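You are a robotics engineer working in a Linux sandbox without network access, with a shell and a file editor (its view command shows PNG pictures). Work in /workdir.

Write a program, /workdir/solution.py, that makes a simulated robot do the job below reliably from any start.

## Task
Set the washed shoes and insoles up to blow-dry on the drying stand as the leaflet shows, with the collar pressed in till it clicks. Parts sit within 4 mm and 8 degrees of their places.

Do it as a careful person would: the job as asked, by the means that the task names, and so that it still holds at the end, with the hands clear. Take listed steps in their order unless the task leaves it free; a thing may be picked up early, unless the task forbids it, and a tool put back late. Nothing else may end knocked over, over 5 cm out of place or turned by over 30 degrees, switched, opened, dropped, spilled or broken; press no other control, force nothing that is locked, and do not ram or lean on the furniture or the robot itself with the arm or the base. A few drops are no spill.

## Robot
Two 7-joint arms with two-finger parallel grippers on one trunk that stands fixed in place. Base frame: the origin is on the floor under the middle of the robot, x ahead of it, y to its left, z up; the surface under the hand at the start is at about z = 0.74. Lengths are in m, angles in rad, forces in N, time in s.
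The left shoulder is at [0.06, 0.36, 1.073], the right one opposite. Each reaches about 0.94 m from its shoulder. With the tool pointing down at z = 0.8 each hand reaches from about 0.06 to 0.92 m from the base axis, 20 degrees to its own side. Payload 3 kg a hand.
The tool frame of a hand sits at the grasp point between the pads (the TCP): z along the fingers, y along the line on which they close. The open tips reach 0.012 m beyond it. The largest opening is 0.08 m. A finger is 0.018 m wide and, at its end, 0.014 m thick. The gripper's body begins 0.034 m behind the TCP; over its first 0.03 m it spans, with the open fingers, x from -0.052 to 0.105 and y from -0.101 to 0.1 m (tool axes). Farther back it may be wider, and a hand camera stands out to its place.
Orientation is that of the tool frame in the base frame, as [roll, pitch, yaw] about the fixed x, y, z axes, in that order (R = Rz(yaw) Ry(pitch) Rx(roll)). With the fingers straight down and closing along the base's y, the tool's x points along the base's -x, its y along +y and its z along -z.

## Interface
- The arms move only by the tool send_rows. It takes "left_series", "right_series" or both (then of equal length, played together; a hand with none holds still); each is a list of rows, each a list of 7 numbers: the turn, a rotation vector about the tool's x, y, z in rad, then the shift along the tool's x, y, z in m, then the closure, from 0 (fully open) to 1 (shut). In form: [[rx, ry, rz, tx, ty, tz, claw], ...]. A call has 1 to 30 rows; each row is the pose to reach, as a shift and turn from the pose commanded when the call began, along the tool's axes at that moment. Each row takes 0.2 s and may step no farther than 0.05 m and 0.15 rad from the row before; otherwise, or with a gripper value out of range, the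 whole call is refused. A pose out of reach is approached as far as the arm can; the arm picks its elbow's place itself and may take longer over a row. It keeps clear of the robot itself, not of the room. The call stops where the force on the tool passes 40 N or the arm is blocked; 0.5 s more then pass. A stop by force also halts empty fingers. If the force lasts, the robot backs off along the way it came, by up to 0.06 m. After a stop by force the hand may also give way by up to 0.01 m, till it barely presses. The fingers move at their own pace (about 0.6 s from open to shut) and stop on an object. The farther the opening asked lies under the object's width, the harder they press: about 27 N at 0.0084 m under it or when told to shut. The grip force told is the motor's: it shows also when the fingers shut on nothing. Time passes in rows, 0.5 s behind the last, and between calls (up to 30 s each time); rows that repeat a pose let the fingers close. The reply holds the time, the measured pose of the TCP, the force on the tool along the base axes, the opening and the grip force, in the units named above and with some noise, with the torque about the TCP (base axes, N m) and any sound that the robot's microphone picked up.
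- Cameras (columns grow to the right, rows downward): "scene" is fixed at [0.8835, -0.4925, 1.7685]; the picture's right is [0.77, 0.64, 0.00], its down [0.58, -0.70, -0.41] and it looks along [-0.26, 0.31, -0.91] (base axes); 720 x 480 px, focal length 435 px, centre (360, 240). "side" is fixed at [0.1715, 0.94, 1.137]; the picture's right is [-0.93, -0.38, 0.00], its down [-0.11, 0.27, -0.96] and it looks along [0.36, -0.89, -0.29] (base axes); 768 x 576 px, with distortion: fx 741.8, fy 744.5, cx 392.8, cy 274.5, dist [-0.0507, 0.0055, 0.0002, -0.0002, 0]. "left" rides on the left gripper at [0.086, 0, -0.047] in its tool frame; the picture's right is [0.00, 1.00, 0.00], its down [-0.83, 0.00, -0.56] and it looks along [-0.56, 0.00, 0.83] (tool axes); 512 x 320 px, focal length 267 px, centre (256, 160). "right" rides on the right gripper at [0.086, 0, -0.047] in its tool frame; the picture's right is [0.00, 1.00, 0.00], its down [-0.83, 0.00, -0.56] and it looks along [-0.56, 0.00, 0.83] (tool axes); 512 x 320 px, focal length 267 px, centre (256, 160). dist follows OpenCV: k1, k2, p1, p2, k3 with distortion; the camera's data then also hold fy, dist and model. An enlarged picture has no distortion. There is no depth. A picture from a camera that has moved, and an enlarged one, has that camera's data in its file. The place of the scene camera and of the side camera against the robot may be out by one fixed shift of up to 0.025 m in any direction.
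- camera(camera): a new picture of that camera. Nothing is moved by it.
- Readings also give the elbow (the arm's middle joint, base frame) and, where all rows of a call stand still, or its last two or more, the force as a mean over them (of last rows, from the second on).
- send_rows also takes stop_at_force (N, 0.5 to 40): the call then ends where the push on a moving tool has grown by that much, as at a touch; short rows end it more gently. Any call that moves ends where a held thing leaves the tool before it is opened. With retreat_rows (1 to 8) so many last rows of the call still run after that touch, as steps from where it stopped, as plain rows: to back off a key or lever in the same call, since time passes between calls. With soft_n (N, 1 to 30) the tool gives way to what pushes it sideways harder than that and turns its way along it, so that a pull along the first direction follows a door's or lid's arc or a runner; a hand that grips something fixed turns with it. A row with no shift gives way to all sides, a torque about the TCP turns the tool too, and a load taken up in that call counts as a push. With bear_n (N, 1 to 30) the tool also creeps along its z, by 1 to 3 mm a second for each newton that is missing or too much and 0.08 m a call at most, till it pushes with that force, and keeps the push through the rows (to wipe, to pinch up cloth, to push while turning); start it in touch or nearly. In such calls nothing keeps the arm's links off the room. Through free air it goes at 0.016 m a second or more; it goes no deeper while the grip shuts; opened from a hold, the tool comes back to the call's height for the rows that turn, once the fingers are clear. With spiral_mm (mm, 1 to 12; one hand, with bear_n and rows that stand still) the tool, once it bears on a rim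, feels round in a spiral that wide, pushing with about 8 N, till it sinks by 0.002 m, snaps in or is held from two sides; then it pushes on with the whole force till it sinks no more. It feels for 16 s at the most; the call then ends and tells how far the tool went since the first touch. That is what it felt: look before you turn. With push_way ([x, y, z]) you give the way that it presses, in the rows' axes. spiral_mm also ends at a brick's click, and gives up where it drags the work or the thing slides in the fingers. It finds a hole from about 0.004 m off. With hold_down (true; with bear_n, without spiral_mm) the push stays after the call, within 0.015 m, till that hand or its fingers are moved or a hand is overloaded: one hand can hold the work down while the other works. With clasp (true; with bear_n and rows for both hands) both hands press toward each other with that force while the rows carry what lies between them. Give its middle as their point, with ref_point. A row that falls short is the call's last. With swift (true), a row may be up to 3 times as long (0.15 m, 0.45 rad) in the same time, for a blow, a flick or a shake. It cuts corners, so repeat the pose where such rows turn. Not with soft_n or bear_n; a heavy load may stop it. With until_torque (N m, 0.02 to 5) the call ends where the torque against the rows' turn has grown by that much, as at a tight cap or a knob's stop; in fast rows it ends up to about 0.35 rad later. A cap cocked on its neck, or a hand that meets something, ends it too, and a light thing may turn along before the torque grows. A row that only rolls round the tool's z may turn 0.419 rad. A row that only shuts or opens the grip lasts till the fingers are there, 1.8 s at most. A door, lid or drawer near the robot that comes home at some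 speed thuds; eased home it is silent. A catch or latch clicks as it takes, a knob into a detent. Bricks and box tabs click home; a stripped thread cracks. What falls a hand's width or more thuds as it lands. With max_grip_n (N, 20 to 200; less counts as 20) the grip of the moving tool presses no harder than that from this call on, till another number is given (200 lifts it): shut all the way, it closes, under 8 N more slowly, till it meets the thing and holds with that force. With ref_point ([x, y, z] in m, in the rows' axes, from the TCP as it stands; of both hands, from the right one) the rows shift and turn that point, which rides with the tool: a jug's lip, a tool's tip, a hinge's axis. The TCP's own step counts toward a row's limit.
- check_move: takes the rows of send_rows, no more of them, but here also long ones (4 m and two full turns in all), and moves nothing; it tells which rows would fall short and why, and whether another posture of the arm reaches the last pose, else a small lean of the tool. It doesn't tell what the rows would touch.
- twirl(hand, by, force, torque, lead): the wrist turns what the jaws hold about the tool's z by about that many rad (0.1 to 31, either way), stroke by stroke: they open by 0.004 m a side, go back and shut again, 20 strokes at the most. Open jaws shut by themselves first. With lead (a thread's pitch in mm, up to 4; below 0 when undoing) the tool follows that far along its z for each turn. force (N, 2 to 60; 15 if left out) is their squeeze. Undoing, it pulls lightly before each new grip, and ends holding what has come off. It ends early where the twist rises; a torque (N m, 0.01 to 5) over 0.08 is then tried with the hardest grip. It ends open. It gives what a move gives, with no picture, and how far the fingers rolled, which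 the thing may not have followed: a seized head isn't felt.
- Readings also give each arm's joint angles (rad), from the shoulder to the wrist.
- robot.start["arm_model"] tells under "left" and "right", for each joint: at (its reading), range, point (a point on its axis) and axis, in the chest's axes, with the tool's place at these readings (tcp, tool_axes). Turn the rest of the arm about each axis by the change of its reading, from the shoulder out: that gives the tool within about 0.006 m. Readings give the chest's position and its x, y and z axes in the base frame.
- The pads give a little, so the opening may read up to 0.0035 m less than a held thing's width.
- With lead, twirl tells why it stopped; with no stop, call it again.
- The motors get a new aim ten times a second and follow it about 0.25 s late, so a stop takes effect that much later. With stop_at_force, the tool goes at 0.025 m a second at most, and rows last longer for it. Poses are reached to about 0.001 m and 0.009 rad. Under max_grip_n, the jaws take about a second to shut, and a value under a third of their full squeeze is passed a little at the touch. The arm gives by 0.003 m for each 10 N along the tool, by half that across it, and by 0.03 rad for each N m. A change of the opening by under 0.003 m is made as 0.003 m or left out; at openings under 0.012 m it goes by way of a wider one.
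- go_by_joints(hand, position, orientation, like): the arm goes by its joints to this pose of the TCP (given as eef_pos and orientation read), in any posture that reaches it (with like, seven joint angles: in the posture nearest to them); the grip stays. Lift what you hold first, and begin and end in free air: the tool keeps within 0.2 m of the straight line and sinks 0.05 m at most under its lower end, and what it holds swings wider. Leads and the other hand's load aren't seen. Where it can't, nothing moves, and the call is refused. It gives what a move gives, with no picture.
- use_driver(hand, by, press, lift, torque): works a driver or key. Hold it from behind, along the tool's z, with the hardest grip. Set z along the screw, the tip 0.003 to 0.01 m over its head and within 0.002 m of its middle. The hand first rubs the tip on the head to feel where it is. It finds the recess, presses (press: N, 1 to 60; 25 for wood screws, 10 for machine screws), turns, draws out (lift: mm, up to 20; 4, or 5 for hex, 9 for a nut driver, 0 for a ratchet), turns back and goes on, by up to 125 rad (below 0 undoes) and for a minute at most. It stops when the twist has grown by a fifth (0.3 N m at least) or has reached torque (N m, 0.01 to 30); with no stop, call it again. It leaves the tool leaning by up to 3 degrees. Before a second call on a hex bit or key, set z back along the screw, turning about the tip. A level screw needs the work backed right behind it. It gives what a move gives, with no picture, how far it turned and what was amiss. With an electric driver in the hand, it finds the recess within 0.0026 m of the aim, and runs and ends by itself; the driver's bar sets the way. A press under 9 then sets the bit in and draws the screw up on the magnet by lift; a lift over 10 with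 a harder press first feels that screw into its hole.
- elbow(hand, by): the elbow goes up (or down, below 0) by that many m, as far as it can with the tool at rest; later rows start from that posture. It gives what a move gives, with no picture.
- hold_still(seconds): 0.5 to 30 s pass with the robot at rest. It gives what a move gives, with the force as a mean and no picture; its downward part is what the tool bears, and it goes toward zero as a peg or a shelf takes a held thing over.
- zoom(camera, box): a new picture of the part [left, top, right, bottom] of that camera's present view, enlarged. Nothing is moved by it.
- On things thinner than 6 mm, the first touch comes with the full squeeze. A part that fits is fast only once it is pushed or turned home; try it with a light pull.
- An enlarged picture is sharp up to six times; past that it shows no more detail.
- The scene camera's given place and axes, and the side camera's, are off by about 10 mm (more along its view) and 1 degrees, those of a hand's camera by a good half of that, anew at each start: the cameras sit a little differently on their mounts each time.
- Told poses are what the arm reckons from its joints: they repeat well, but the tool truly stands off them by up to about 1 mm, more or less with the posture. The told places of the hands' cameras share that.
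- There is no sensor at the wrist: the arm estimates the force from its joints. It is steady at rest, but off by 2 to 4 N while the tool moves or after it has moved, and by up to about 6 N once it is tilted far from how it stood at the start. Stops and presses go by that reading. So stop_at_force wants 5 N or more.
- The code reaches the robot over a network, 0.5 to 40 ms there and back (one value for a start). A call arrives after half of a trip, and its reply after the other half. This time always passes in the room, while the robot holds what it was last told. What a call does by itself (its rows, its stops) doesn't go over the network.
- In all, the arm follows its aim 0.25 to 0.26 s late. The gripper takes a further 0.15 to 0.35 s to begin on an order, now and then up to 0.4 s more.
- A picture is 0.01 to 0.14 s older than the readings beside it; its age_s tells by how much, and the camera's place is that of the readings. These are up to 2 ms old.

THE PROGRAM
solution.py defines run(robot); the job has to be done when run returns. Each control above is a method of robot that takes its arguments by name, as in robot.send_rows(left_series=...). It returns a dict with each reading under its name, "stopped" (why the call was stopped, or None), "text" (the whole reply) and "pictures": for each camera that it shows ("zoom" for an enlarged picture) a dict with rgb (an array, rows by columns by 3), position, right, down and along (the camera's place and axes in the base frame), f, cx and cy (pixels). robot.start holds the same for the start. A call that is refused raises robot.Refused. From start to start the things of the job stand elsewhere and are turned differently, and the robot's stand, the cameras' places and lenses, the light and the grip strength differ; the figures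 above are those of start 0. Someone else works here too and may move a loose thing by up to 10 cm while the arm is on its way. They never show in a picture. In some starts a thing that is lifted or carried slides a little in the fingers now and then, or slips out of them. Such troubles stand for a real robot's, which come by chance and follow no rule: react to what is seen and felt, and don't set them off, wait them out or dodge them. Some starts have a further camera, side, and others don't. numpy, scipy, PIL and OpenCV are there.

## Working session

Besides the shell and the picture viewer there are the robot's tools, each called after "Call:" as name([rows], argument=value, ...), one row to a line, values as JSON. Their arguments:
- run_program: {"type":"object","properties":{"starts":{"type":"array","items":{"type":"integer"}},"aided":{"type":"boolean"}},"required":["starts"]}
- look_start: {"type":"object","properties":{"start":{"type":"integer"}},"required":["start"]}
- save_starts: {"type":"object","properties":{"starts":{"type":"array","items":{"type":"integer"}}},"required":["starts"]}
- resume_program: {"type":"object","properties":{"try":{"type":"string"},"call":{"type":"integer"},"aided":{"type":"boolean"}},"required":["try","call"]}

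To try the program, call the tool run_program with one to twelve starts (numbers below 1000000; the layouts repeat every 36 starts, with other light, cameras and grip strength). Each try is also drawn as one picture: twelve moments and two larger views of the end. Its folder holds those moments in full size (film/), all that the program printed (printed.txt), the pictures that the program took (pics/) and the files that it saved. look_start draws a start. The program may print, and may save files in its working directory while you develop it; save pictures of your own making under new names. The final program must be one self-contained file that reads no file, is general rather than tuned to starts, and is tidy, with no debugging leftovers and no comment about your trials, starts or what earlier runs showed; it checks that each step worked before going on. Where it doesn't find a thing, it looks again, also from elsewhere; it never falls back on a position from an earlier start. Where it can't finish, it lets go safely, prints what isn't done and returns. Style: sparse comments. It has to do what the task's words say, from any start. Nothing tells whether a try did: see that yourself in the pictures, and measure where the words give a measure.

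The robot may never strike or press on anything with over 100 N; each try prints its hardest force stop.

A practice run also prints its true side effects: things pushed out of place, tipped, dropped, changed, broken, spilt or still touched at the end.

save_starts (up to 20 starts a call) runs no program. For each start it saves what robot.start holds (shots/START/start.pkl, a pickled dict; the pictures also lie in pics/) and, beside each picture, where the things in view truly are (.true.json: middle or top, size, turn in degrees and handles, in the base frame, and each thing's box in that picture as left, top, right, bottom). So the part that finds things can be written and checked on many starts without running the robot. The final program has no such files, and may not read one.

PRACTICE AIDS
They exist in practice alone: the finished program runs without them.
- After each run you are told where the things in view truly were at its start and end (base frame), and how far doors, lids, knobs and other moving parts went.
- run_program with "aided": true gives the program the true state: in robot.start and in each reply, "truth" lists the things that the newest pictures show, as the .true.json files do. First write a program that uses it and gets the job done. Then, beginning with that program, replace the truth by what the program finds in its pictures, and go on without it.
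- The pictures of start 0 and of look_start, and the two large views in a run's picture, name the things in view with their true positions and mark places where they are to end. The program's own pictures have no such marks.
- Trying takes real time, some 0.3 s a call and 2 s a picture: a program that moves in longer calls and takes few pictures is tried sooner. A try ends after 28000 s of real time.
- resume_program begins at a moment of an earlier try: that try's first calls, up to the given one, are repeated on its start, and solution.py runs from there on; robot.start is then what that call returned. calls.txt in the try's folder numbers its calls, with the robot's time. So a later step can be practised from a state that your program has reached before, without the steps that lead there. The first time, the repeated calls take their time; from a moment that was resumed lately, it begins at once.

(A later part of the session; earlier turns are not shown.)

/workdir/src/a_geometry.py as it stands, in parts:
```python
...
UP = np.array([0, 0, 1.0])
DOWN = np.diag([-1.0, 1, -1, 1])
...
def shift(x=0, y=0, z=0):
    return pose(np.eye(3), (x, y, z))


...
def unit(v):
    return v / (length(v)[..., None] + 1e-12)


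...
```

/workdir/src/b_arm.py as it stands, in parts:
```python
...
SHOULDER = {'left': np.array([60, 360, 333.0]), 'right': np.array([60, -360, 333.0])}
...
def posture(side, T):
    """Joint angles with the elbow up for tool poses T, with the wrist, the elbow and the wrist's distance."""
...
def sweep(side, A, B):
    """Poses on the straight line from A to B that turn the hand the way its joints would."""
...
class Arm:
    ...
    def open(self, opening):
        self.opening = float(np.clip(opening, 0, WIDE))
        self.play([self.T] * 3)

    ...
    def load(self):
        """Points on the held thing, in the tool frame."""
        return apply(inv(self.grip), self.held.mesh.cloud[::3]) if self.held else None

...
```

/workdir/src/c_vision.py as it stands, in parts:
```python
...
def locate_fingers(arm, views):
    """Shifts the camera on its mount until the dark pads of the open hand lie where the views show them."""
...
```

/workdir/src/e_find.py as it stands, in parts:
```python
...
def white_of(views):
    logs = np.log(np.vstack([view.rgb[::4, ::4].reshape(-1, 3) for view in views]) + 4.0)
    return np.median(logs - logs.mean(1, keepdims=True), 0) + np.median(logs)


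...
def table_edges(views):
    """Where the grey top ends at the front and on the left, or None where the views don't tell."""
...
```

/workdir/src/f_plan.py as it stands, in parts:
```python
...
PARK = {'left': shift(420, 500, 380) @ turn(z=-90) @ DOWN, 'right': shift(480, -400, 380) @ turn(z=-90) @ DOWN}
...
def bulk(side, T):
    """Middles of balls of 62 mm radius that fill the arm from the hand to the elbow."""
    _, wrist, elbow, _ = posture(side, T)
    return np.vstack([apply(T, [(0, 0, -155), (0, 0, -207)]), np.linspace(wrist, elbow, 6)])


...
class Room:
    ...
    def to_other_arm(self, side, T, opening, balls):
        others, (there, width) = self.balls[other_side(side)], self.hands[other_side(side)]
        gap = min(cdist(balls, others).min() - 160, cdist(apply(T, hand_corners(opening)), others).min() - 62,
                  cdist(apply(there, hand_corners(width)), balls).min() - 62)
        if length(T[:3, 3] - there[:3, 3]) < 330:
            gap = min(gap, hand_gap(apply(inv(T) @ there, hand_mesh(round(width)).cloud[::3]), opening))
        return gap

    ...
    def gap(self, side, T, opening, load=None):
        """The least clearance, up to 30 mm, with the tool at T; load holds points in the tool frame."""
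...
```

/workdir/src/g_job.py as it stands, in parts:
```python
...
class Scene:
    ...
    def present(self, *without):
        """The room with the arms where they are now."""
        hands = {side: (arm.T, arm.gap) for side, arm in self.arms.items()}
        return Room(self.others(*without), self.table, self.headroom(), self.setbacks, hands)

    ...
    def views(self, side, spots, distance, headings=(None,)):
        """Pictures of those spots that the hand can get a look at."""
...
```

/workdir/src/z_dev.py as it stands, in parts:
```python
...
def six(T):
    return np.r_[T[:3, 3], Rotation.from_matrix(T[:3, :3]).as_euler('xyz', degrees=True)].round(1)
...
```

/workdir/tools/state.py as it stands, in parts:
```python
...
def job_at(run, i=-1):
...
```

```bash
cd /workdir; cat > tmp/q.py <<'EOF'
from tools.state import *
D=pickle.load(open('runs/043_start59/views.pkl','rb'))
i=[k for k,d in enumerate(D) if d['n']==561][0]
job=job_at('043_start59',i); print(vars(job.table))
R,L=job.arms['right'],job.arms['left']
R.T=[d for d in D if d['n']==555][0]['T']@shift(z=-85); R.gap=R.opening=46; R.load=None
L.T=D[i]['T']; L.gap=20
room=job.present()
print(six(R.T@DOWN),posture('right',R.T)[0].round(2),room.gap('right',R.T,46))
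for rise,inward in((180,0),(180,120)):
  def raised(T, height, inward):
    back = unit((SHOULDER['right'] - T[:3, 3]) * (1, 1, 0))
    return shift(*(inward * back + max(height - T[2, 3], 0) * UP)) @ T
  a,b=raised(R.T,260+rise,inward),raised(PARK['right'],260+rise,inward)
  for T in [a]+sweep('right',a,b):
    balls=bulk('right',T)
    print(six(T@DOWN),posture('right',T)[0].round(2),'gap %.0f other %.0f elbow %.0f'%(room.gap('right',T,46),room.to_other_arm('right',T,46,balls),balls[-1,1]-job.table.right-125))
  print()
print(room.gap('right',PARK['right'],46))
EOF
./py tmp/q.py | head -50
```

```text
{'front': np.float64(215.0), 'back': np.float64(1045.0), 'right': -510, 'left': 780}
[458.3 -35.5 264.9 -22.8 -34.2  77.2] [ 0.65 -0.11  0.    2.72 -0.1  -0.18 -0.46] 30.0
[458.3 -35.5 440.  -22.8 -34.2  77.2] [ 0.68 -0.45  0.    2.52  0.03  0.37 -0.56] gap -15 other 30 elbow -15
[459.2 -50.7 440.  -18.6 -34.5  69.3] [ 0.66 -0.48  0.    2.53  0.02  0.41 -0.46] gap -19 other 30 elbow -19
[460.1 -65.9 440.  -14.5 -34.5  61.3] [ 0.63 -0.5   0.    2.53  0.01  0.46 -0.37] gap -22 other 30 elbow -22
[461.  -81.1 440.  -10.5 -34.   53.4] [ 0.61 -0.52  0.    2.53  0.    0.51 -0.27] gap -24 other 30 elbow -24
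[461.9 -96.3 440.   -6.8 -33.1  45.5] [ 0.58 -0.54  0.    2.53 -0.    0.56 -0.18] gap -25 other 30 elbow -25
[ 462.8 -111.5  440.    -3.4  -31.9   37.8] [ 0.55 -0.55  0.    2.53 -0.    0.61 -0.09] gap -26 other 30 elbow -26
[ 463.7 -126.7  440.    -0.3  -30.3   30.3] [ 0.52 -0.57  0.    2.53 -0.    0.65 -0.  ] gap -26 other 30 elbow -26
[ 464.6 -141.8  440.     2.4  -28.6   23. ] [ 0.5  -0.58  0.    2.52 -0.01  0.7   0.09] gap -25 other 30 elbow -25
[ 465.5 -157.   440.     4.6  -26.6   15.8] [ 0.47 -0.59  0.    2.52 -0.01  0.74  0.17] gap -23 other 30 elbow -23
[ 466.4 -172.2  440.     6.5  -24.5    8.8] [ 0.43 -0.6   0.    2.51 -0.01  0.79  0.26] gap -21 other 30 elbow -21
[ 467.3 -187.4  440.     8.1  -22.3    2. ] [ 0.4  -0.6   0.    2.5  -0.    0.83  0.34] gap -19 other 280 elbow -19
[ 468.2 -202.6  440.     9.2  -20.    -4.7] [ 0.37 -0.61  0.    2.49 -0.    0.87  0.42] gap -15 other 292 elbow -15
[ 469.1 -217.8  440.    10.   -17.7  -11.3] [ 0.34 -0.61  0.    2.48 -0.    0.91  0.51] gap -12 other 306 elbow -12
[ 470.  -233.   440.    10.5  -15.4  -17.8] [ 0.3  -0.6   0.    2.47 -0.    0.95  0.59] gap -8 other 321 elbow -8
[ 470.9 -248.1  440.    10.7  -13.2  -24.3] [ 0.27 -0.6   0.    2.45 -0.    0.99  0.67] gap -4 other 337 elbow -4
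[ 471.9 -263.3  440.    10.5  -11.   -30.8] [ 0.23 -0.59  0.    2.44  0.    1.03  0.75] gap 0 other 354 elbow 0
[ 472.8 -278.5  440.    10.1   -9.   -37.2] [ 0.19 -0.58  0.    2.42  0.    1.07  0.83] gap 5 other 371 elbow 5
[ 473.7 -293.7  440.     9.5   -7.1  -43.7] [ 0.16 -0.57  0.    2.4   0.    1.11  0.91] gap 9 other 384 elbow 9
[ 474.6 -308.9  440.     8.6   -5.4  -50.2] [ 0.12 -0.56  0.    2.38  0.    1.14  0.99] gap 13 other 391 elbow 13
[ 475.5 -324.1  440.     7.5   -3.9  -56.8] [ 0.09 -0.54  0.    2.36  0.    1.18  1.07] gap 17 other 400 elbow 17
[ 476.4 -339.3  440.     6.2   -2.6  -63.3] [ 0.05 -0.53  0.    2.34  0.    1.21  1.15] gap 21 other 410 elbow 21
[ 477.3 -354.4  440.     4.8   -1.5  -70. ] [ 0.01 -0.51  0.    2.32  0.    1.24  1.23] gap 24 other 419 elbow 24
[ 478.2 -369.6  440.     3.3   -0.8  -76.6] [-0.02 -0.49  0.    2.29  0.    1.28  1.31] gap 27 other 430 elbow 27
[ 479.1 -384.8  440.     1.7   -0.2  -83.3] [-0.06 -0.46  0.    2.27  0.    1.31  1.39] gap 29 other 442 elbow 29
[ 480. -400.  440.    0.    0.  -90.] [-0.09 -0.44  0.    2.24  0.    1.34  1.48] gap 30 other 456 elbow 31

[ 365.2 -111.3  440.   -22.8  -34.2   77.2] [ 0.68 -0.9   0.    2.82  0.03  0.52 -0.56] gap -99 other 30 elbow -99
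[ 365.  -122.9  440.   -18.6  -34.5   69.3] [ 0.66 -0.92  0.    2.81  0.01  0.57 -0.46] gap -99 other 30 elbow -99
[ 364.9 -134.4  440.   -14.5  -34.4   61.3] [ 0.64 -0.94  0.    2.81  0.01  0.63 -0.36] gap -98 other 30 elbow -98
[ 364.7 -146.   440.   -10.5  -33.9   53.4] [ 0.61 -0.96  0.    2.8  -0.    0.68 -0.26] gap -96 other 286 elbow -96
[ 364.5 -157.5  440.    -6.8  -33.    45.5] [ 0.59 -0.97  0.    2.8  -0.01  0.73 -0.17] gap -94 other 288 elbow -94
[ 364.3 -169.1  440.    -3.4  -31.8   37.8] [ 0.56 -0.99  0.    2.79 -0.01  0.78 -0.08] gap -91 other 291 elbow -91
[ 364.1 -180.7  440.    -0.4  -30.3   30.3] [ 0.54 -1.    0.    2.78 -0.01  0.83  0.01] gap -88 other 296 elbow -88
[ 363.9 -192.2  440.     2.3  -28.6   23. ] [ 0.51 -1.    0.    2.77 -0.01  0.88  0.1 ] gap -83 other 301 elbow -83
[ 363.7 -203.8  440.     4.6  -26.6   15.8] [ 0.48 -1.01  0.    2.76 -0.01  0.92  0.19] gap -78 other 309 elbow -78
[ 363.5 -215.3  440.     6.5  -24.5    8.8] [ 0.45 -1.01  0.    2.75 -0.01  0.97  0.28] gap -73 other 318 elbow -73
[ 363.3 -226.9  440.     8.   -22.3    2. ] [ 0.42 -1.01  0.    2.73 -0.01  1.01  0.36] gap -66 other 328 elbow -66
[ 363.1 -238.4  440.     9.1  -20.    -4.7] [ 0.39 -1.01  0.    2.72 -0.01  1.05  0.44] gap -60 other 339 elbow -60
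[ 362.9 -250.   440.    10.   -17.7  -11.3] [ 0.35 -1.01  0.    2.71 -0.01  1.09  0.53] gap -52 other 348 elbow -52
[ 362.7 -261.5  440.    10.4  -15.4  -17.9] [ 0.32 -1.    0.    2.69 -0.01  1.13  0.61] gap -45 other 357 elbow -45
[ 362.5 -273.1  440.    10.6  -13.2  -24.3] [ 0.28 -1.    0.    2.68 -0.01  1.16  0.69] gap -37 other 367 elbow -37
[ 362.3 -284.6  440.    10.5  -11.1  -30.8] [ 0.25 -0.99  0.    2.67 -0.    1.2   0.77] gap -28 other 379 elbow -28
[ 362.1 -296.2  440.    10.1   -9.   -37.3] [ 0.21 -0.98  0.    2.65 -0.    1.23  0.85] gap -20 other 391 elbow -20
[ 361.9 -307.7  440.     9.4   -7.1  -43.7] [ 0.17 -0.96  0.    2.63 -0.    1.26  0.93] gap -11 other 405 elbow -11
[ 361.7 -319.3  440.     8.6   -5.4  -50.2] [ 0.13 -0.95  0.    2.62 -0.    1.3   1.  ] gap -3 other 420 elbow -3
[ 361.5 -330.9  440.     7.5   -3.9  -56.8] [ 0.1  -0.93  0.    2.6   0.    1.33  1.08] gap 5 other 424 elbow 5
[ 361.3 -342.4  440.     6.2   -2.6  -63.4] [ 0.06 -0.92  0.    2.58  0.    1.35  1.16] gap 13 other 428 elbow 13
[ 361.1 -354.   440.     4.8   -1.6  -70. ] [ 0.02 -0.9   0.    2.57  0.    1.38  1.24] gap 21 other 434 elbow 21
```

```bash
cd /workdir; cat > tmp/tb.py <<'EOF'
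from tools.off import *
import glob
for d in sorted(glob.glob('runs/04[23]_*'),key=lambda s:int(s.split('start')[1])):
    arms,V=load(d[5:],lambda x:x['i']<4,None)
    locate_fingers(arms['left'],V); arms['left'].white=white_of(V)
    D=pickle.load(open(d+'/views.pkl','rb')); th=[x for x in D if len(x['things'])==15][0]['things']
    print(d[5:],table_edges(V),[six(T)[:2] for n,T,h in th if n in('leaflet',)], min(T[1,3] for n,T,h in th).round())
EOF
./py tmp/tb.py | sed 's/np.float64//g; s/array//g'
```

```text
042_start36 ((215.0), (660.0)) [([902.4,  37.7])] -446.0
043_start37 ((215.0), (605.0)) [([917.2, -42.4])] -533.0
042_start37 ((215.0), (605.0)) [([921.1, -41.6])] -534.0
042_start38 ((315.0), (605.0)) [([1011.2,   93.7])] -466.0
042_start39 ((215.0), (710.0)) [([939. ,  83.4])] -270.0
042_start40 ((305.0), (600.0)) [([1021.6,  -48.8])] -498.0
042_start41 ((315.0), (745.0)) [([1019. ,   97.1])] -323.0
042_start42 ((315.0), (760.0)) [([1022.3,  101.5])] -400.0
043_start43 ((310.0), (655.0)) [([1007.8,   10.9])] -467.0
042_start44 ((215.0), (700.0)) [([911.3,  60.3])] -372.0
042_start45 ((210.0), (650.0)) [([912.5,  12.5])] -433.0
043_start46 ((360.0), (655.0)) [([1036.1,   42. ])] -489.0
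042_start47 ((315.0), (755.0)) [([1015.7,  162.3])] -331.0
043_start48 ((315.0), (660.0)) [([1012.6,  -44.7])] -419.0
043_start49 ((210.0), (700.0)) [([916.7,  30.8])] -454.0
043_start50 ((210.0), (555.0)) [([914.2, -74.7])] -558.0
042_start50 ((210.0), (555.0)) [([915.2, -82.6])] -558.0
043_start52 ((310.0), (555.0)) [([1023.4,  -69.6])] -546.0
043_start53 ((215.0), (655.0)) [([931. ,  -6.4])] -461.0
043_start54 ((215.0), (605.0)) [([913.1,   6.1])] -536.0
042_start55 ((315.0), (605.0)) [([1020.9,  -92.9])] -548.0
043_start56 ((210.0), (700.0)) [([912.2, -35.6])] -436.0
043_start58 ((215.0), (660.0)) [([923.2,  12.8])] -385.0
043_start59 ((215.0), None) [([923.2, 144.1])] -356.0
```

```bash
cd /workdir; grep -A1 -H "passed its limit" runs/0[34]*/log.txt | grep -v "MISHAP.*passed" | sed 's/stopped in //; s/the force on the tool passed its limit//; s/(the readings.*//; s/runs.//; s/.log.txt//' | cut -c1-150 | grep -v '^--' | tail -40
```

```text
043_start58:[728 1042s]   rows {} F [ 2.6  4.3 -2.2] gap 0.074 STOP row 6 (left hand):  at 41 N 
043_start58-[728 1042s] plan collar 35.9 1 Handover
043_start58:[739 1067s]   rows {} F [ 0.8  3.3 -4.2] gap 0.0744 STOP row 2 (left hand):  at 41 N 
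043_start58-[739 1067s] plan collar 36.4 1 Handover
043_start58:[958 1445s]   rows {} F [ 0.9  1.2 -0.1] gap 0.0736 STOP row 6 (left hand):  at 40 N 
043_start58-[958 1445s] plan collar 44.9 1 Handover
043_start58:[973 1474s]   rows {} F [-3.3 -3.1 -2. ] gap 0.074 STOP row 4 (left hand):  at 42 N 
043_start58-[973 1474s] plan collar 38.6 1 Handover
043_start59:[471 574s]   rows {} F [ 0.6 -4.5  2.4] gap 0.0 STOP row 3 (right hand):  at 40 N 
043_start59-[471 574s] MISHAP the spout slipped out of the fingers
```

```bash
cd /workdir; d=runs/043_start58; awk -F'[][ ]' '$2>=530' $d/log.txt | grep -vE "base shown|fit stand|regrip|END|TRUE|  open|unwind|  fit | grip " | sed 's/(the readings.*//' | cut -c1-170 | head -90
```

```text
[532 703s] placed [ 0.5  0.2 -0.  -0.  -0.  -0.4] [0.5 0.4] truth-est [-1.6 -0.  -0.3] tilt 0/0
[532 703s] plan collar 12.6 1 Stop
[535 710s] TAKE right collar grasp [ 0.  0. 30.  0.  0.  0.] opening 74 tool [ 835.6 -271.1   30.     0.     0.    28.6]
[539 717s] TRUTH off dryer collar 48.2 [ 864. -310.   20.] 94.0 0
[539 717s] MISHAP the collar is not where it was
[550 732s] find collar 1.8 [ 883.9 -336.2    0.     0.     0.  -143.2]
[563 749s] find collar 1.89 [ 883.2 -336.5    0.     0.    -0.    13. ]
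[578 774s] plan collar 15.7 1 Stop
[581 788s] TAKE right collar grasp [  0.   0.  30.  -0. -15. 180.] opening 74 tool [ 883.2 -336.5   30.     0.   -15.    -2. ]
[594 802s] PUT [ 627.6 -112.4   34.     0.    -0.  -120. ] tool [ 627.6 -112.4   64.    -0.   -15.    60. ] F [-0.6 -1.7 -1.2]
[611 820s]   rows {'stop_at_force': 7} F [-0.2  1.  -1. ] gap 0.0551 STOP stopped in row 5 (right hand): FORCE []
[611 820s] touch: left 2.9
[612 822s]   rows {'bear_n': 25} F [-6.7  0.4 23.7] gap 0.0551 STOP  ['heard: snap']
[612 822s] put: left -0.2
[616 826s] placed [  0.2   0.3  -0.    0.    0.  -30. ] [0.3 0. ] truth-est [ 0.1 -0.5 -0. ] tilt 0/0
[616 826s] plan dryer 28.7 2 Stop
[616 826s] TAKE right dryer grasp [   0.    0.   65. -100.   90.    0.] opening 69.5 tool [ 424.8 -309.    25.4   -3.8    5.9   67.8]
[627 841s] PUT [ 627.2 -111.9   46.     0.     0.  -165. ] tool [ 627.1 -111.6  111.    65.    90.     0. ] F [-2.3 -0.4 -1.8]
[638 860s] across dryer 0.79 [-1.2  0.   0.2  0.  -0.8  0. ] truth-est [-0.  -0.9 -1.4] tilt 1/0
[644 869s] across dryer 0.78 [ 0.2 -0.   0.1  0.   0.1  0. ] truth-est [ 0.7 -0.6  0.4] tilt 1/0
[649 878s]   rows {'stop_at_force': 7} F [1.3 1.  0.6] gap 0.0514 STOP stopped in row 3 (right hand): FORCE []
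[649 878s] touch: left 28.2
[650 878s] across dryer 0.79 [ 0.3 -0.  -0.1  0.   0.1  0. ] truth-est [ 0.  -0.6  0.2] tilt 0/0
[651 884s]   rows {'bear_n': 9, 'soft_n': 5} F [ 2.9  3.  -1.7] gap 0.0514 STOP  []
[651 884s] bear: left 17.9 off [-0.   0.7  0.4  0.4 -0.2 -0.4]
[652 903s]   SPIRAL ['the right tool went since the first touch: [0.0005, 0.0013, -0.0002]', 'heard: pop']
[652 903s]   rows {'bear_n': 9, 'spiral_mm': 3} F [-2.4  0.4  4.4] gap 0.0514 STOP  ['heard: pop']
[652 903s] spiral: left 0.1 off [-0.   1.9  1.1  0.5  0.   0.3]
[652 903s] put: left 0.1
[655 907s] TRUTH off travel hair dryer 115.5 [ 498. -108.   39.] -115.0 114
[655 907s] TRUTH off dryer collar 55.5 [ 576. -104.   74.] 3.0 108
[657 907s] MISHAP the dryer is not where it was
[673 934s] find collar 1.39 [ 592.2 -107.5   73.7  -98.2  -17.    71.7]
[673 934s] find dryer 1.56 [ 571.5 -101.3   74.   113.9    9.2 -114.9]
[684 956s] find collar 1.85 [ 593.2 -112.5   80.5 -108.8  -12.    66.3]
[693 968s] find dryer 1.24 [ 571.5 -100.6   73.9  114.     9.5 -114.6]
[705 991s] plan collar 51.5 1 Handover
[705 991s] TAKE right collar grasp [  4.    0.   17.1 180.   30.  180. ] opening 63 tool [ 576.9 -106.5   78.7   33.5   34.1    2. ]
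[724 1035s] TRUTH off travel hair dryer 274.4 [497.  82. 237.] 166.0 84
[724 1035s] ADOPT
[727 1040s] TRUTH off travel hair dryer 259.1 [487.  74. 223.] 160.0 83
[728 1042s]   rows {} F [ 2.6  4.3 -2.2] gap 0.074 STOP stopped in row 6 (left hand): the force on the tool passed its limit at 41 N 
[728 1042s] MISHAP the left arm did not get there: stopped in row 6 (left hand): the force on the tool passed its limit at 41 N 
[728 1042s] plan collar 35.9 1 Handover
[732 1052s] TRUTH off travel hair dryer 223.5 [456.  61. 179.] -177.0 82
[732 1052s] ADOPT
[736 1059s] TRUTH off travel hair dryer 211.1 [466.  56. 168.] -179.0 83
[736 1059s] ADOPT
[737 1059s] across collar 0.48 [ 3.3  0.  -5.7 -0.  -8.4  0. ] truth-est [ 3.8 -0.3 -4.1] tilt 83/75
[739 1067s]   rows {} F [ 0.8  3.3 -4.2] gap 0.0744 STOP stopped in row 2 (left hand): the force on the tool passed its limit at 41 N 
[739 1067s] MISHAP the left arm did not get there: stopped in row 2 (left hand): the force on the tool passed its limit at 41 N 
[739 1067s] plan collar 36.4 1 Handover
[742 1078s]   rows {'stop_at_force': 7} F [ 0.6  0.5 -3. ] gap 0.0536 STOP stopped in row 14 (right hand): FORCE []
[744 1081s] MISHAP the collar was not held well enough
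[757 1105s] TRUTH off washed insole 18.5 [527.  96.  52.] -91.0 17
[757 1105s] TRUTH off travel hair dryer 226.0 [368.  76.  23.] -168.0 89
[763 1114s] find collar 1.42 [ 426.3    2.1   26.6   87.8   71.7 -170.7]
[772 1130s] find collar 1.44 [ 426.3    2.6   26.5   88.9   68.  -169.8]
[782 1144s] find insole 1.03 [525.9  99.5  19.2  -6.3  12.5 -93.1]
[782 1144s] find dryer 1.15 [ 424.2   15.7   26.4   89.2    5.5 -168. ]
[793 1171s] find insole 0.97 [494.6  56.5   2.  -90.   -0.  -92.2]
[803 1187s] find dryer 1.39 [ 424.4   15.4   26.6   89.4    5.5 -168.3]
[803 1187s] plan insole inf 0 []
[803 1187s] MISHAP there is no way to bring the insole to its place
[811 1203s] find insole 0.93 [481.6  48.7   1.9 -90.   -0.  -98.9]
[820 1223s] find insole 1.11 [512.9  83.6   1.9  90.    0.   89.5]
[829 1236s] plan insole inf 0 []
[829 1236s] MISHAP there is no way to bring the insole to its place
[840 1261s] find insole 1.12 [ 472.7   45.3    1.9  -90.     0.  -103.1]
[849 1281s] find insole 1.35 [524.5 102.9  22.   -5.5  15.6 -90.6]
[858 1295s] plan insole 16.6 1 Stop
[858 1295s] TAKE left insole grasp [10.  0. 39.  0.  0.  0.] opening 20 tool [524.4  92.9  61.    0.    0.  -90.8]
[870 1320s] PUT [526.   80.3  12.1   6.   -0.  -90.1] tool [522.5  70.3  50.4   6.   -0.  -90.1] F [2.7 0.5 0.8]
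[873 1322s] TRUTH off washed insole 8.0 [517.  73.  96.] -89.0 17
[880 1333s] across insole 0.9 [-6.7 -0.   4.7  0.  16.7 -0. ] truth-est [ 7.9 -0.  -1.5] tilt 17/6
[886 1340s] across insole 0.95 [ 0.6 -0.  -0.6 -0.  -0.7 -0. ] truth-est [2.8 0.  1. ] tilt 6/6
[891 1347s]   rows {'stop_at_force': 7} F [ 1.6 -0.4 -0.3] gap 0.0033 STOP stopped in row 9 (left hand): FORCE []
[891 1347s] touch: left -0.9
[891 1347s] put: left -0.9
[896 1351s] placed [ 1.3  1.   0.   5.4  0.  -0.2] [1.5 5.4] truth-est [ 1.3 -0.6  0.9] tilt 5/5
[896 1351s] plan spout 12.0 1 Stop
[899 1358s] TAKE right spout grasp [  17.    0.   47.    0.    0. -180.] opening 40 tool [586.3 -24.5 102.    0.3   3.8  86.9]
[911 1372s] PUT [584.1 -10.3  56.    0.   -0.  -90. ] tool [584.  -26.7 102.8  -0.4   0.2  89.9] F [-0.8  1.7 -2. ]
[919 1379s] touch: left -0.3
[920 1381s]   rows {'bear_n': 10} F [-1.4 -2.9  8.9] gap 0.0204 STOP  []
[920 1381s] put: left -0.4
[924 1385s] placed [-0.4  1.1  0.  -0.1 -0.  -1.1] [1.2 1.1] truth-est [ 0.5 -0.5  0.1] tilt 4/4
[924 1385s] plan collar 68.6 1 Handover
[928 1402s] TAKE left collar grasp [  5.7   0.   18.3 180.   45.  180. ] opening 63 tool [420.   21.2  32.5  31.3  41.  -57.9]
[941 1420s]   rows {'stop_at_force': 6} F [-0.8 -3.3  1.5] gap 0.0629 STOP stopped in row 1 (left hand): FORCE []
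```

```bash
cd /workdir; d=runs/043_start37; awk -F'[][ ]' '$2>=118 && $2<=160' $d/log.txt | cut -c1-170; grep "TRUE ins" $d/log.txt; cat runs/0[34]*/log.txt | grep -o "heard[^']*" | sort | uniq -c;  grep -h "heard: snap" runs/04*/log.txt | grep -o "{.*}" | sort | uniq -c
```

```text
[118 167s] base shown 507
[118 167s]  fit stand 1 q 0.74 [676.2 -42.7   0.   -0.   -0.  -93.7] moved 0.7 0.0
[119 167s]  fit shoe 1 q 0.93 [636.4  20.2  12.   -0.   -0.  -93.8] moved 0.4 0.1
[119 167s] placed [-0.2  0.3  0.  -0.   0.  -0.1] [0.4 0.1] truth-est [0.7 0.7 0.5] tilt 0/0
[119 167s] plan insole 28.8 1 Stop
[119 167s] TAKE left insole grasp [-15.   0.  34.   0.   0.   0.] opening 20 tool [805.7 307.3  44.    0.    0.  -92.9]
[122 191s]  fit insole 1 q 0.96 [802.3 292.5  10.    0.3  -0.1 -94.1] moved 2.6 4.3
[124 192s]  fit insole 1 q 0.97 [802.2 292.5  10.   -0.3  -0.1 -94.2] moved 0.1 0.6
[130 200s]   open left 0 -> gap 3.5 F [0.1 0.3 0.8] q [-0.1   1.02  0.25  1.26 -0.27  0.89 -1.45]
[131 200s]  grip insole q 1.00 delta [ 0.  -0.1  0.   0.   0.  -0. ]
[131 200s] PUT [783.2  10.9  18.8   9.   -0.  -93.6] tool [779.   26.2  51.7   9.   -0.  -93.6] F [0.1 0.3 0.8]
[135 206s] base shown 198
[135 206s]  fit stand 1 q 0.89 [675.8 -43.4   0.   -0.   -0.  -93.6] moved 0.8 0.0
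[140 214s]   unwind right None [ 0.64 -0.36 -0.4   2.76  0.8   0.25 -1.29] -> [ 0.33 -0.33 -0.08  2.73  1.    0.33 -1.43] off 0.4
[141 214s]  fit stand 1 q 0.87 [675.7 -44.2   0.   -0.   -0.  -93.6] moved 0.9 0.0
[141 214s] across insole 0.91 [ 0.3 -0.   0.   0.   0.   0. ] truth-est [-0.  -0.3  0. ] tilt 9/9
[146 219s] base shown 117
[146 219s]  fit stand 1 q 0.91 [675.8 -42.8   0.   -0.   -0.  -93.7] moved 1.4 0.0
[148 219s]  fit stand 1 q 0.93 [675.8 -44.   -0.   -0.   -0.  -93.7] moved 1.2 0.0
[148 219s] across insole 0.95 [-0.3  0.  -0.3 -0.   0.1  0. ] truth-est [ 0.1  0.1 -0.1] tilt 9/9
[153 224s] touch: left 0.8
[153 224s] put: left 0.8
[154 226s]   open left 11 -> gap 10.6 F [0.6 1.  0. ] q [ 0.3   1.11  0.23  1.1  -0.36  0.82 -1.02]
[156 228s] base shown 298
[156 228s]  fit stand 1 q 0.90 [675.7 -42.6  -0.   -0.   -0.  -93.7] moved 1.4 0.1
[158 228s]  fit stand 1 q 0.95 [675.6 -43.9  -0.   -0.   -0.  -93.7] moved 1.3 0.0
[158 228s]  fit insole 2 q 0.68 [782.8  13.7  12.    3.8  -0.  -93.3] moved 4.3 3.9
[158 228s]  fit insole 2 q 0.91 [782.8  14.7  12.    4.7   0.  -93.7] moved 5.2 0.3
[158 228s] placed [-5.2  0.8  0.   4.7  0.   0. ] [5.2 4.7] truth-est [ 0.  -0.2  0.9] tilt 5/5
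[158 228s] plan insole inf 0 []
[158 228s] plan insole 15.4 1 Stop
[534 736s] TRUE insole [ 1.5 -1.   0.8] 0.0 5
[534 736s] TRUE insole [-4.7 -2.7  0.8] 0.0 5
      3 heard: pop
     39 heard: snap
      4 heard: thud
     30 {'bear_n': 25}
```

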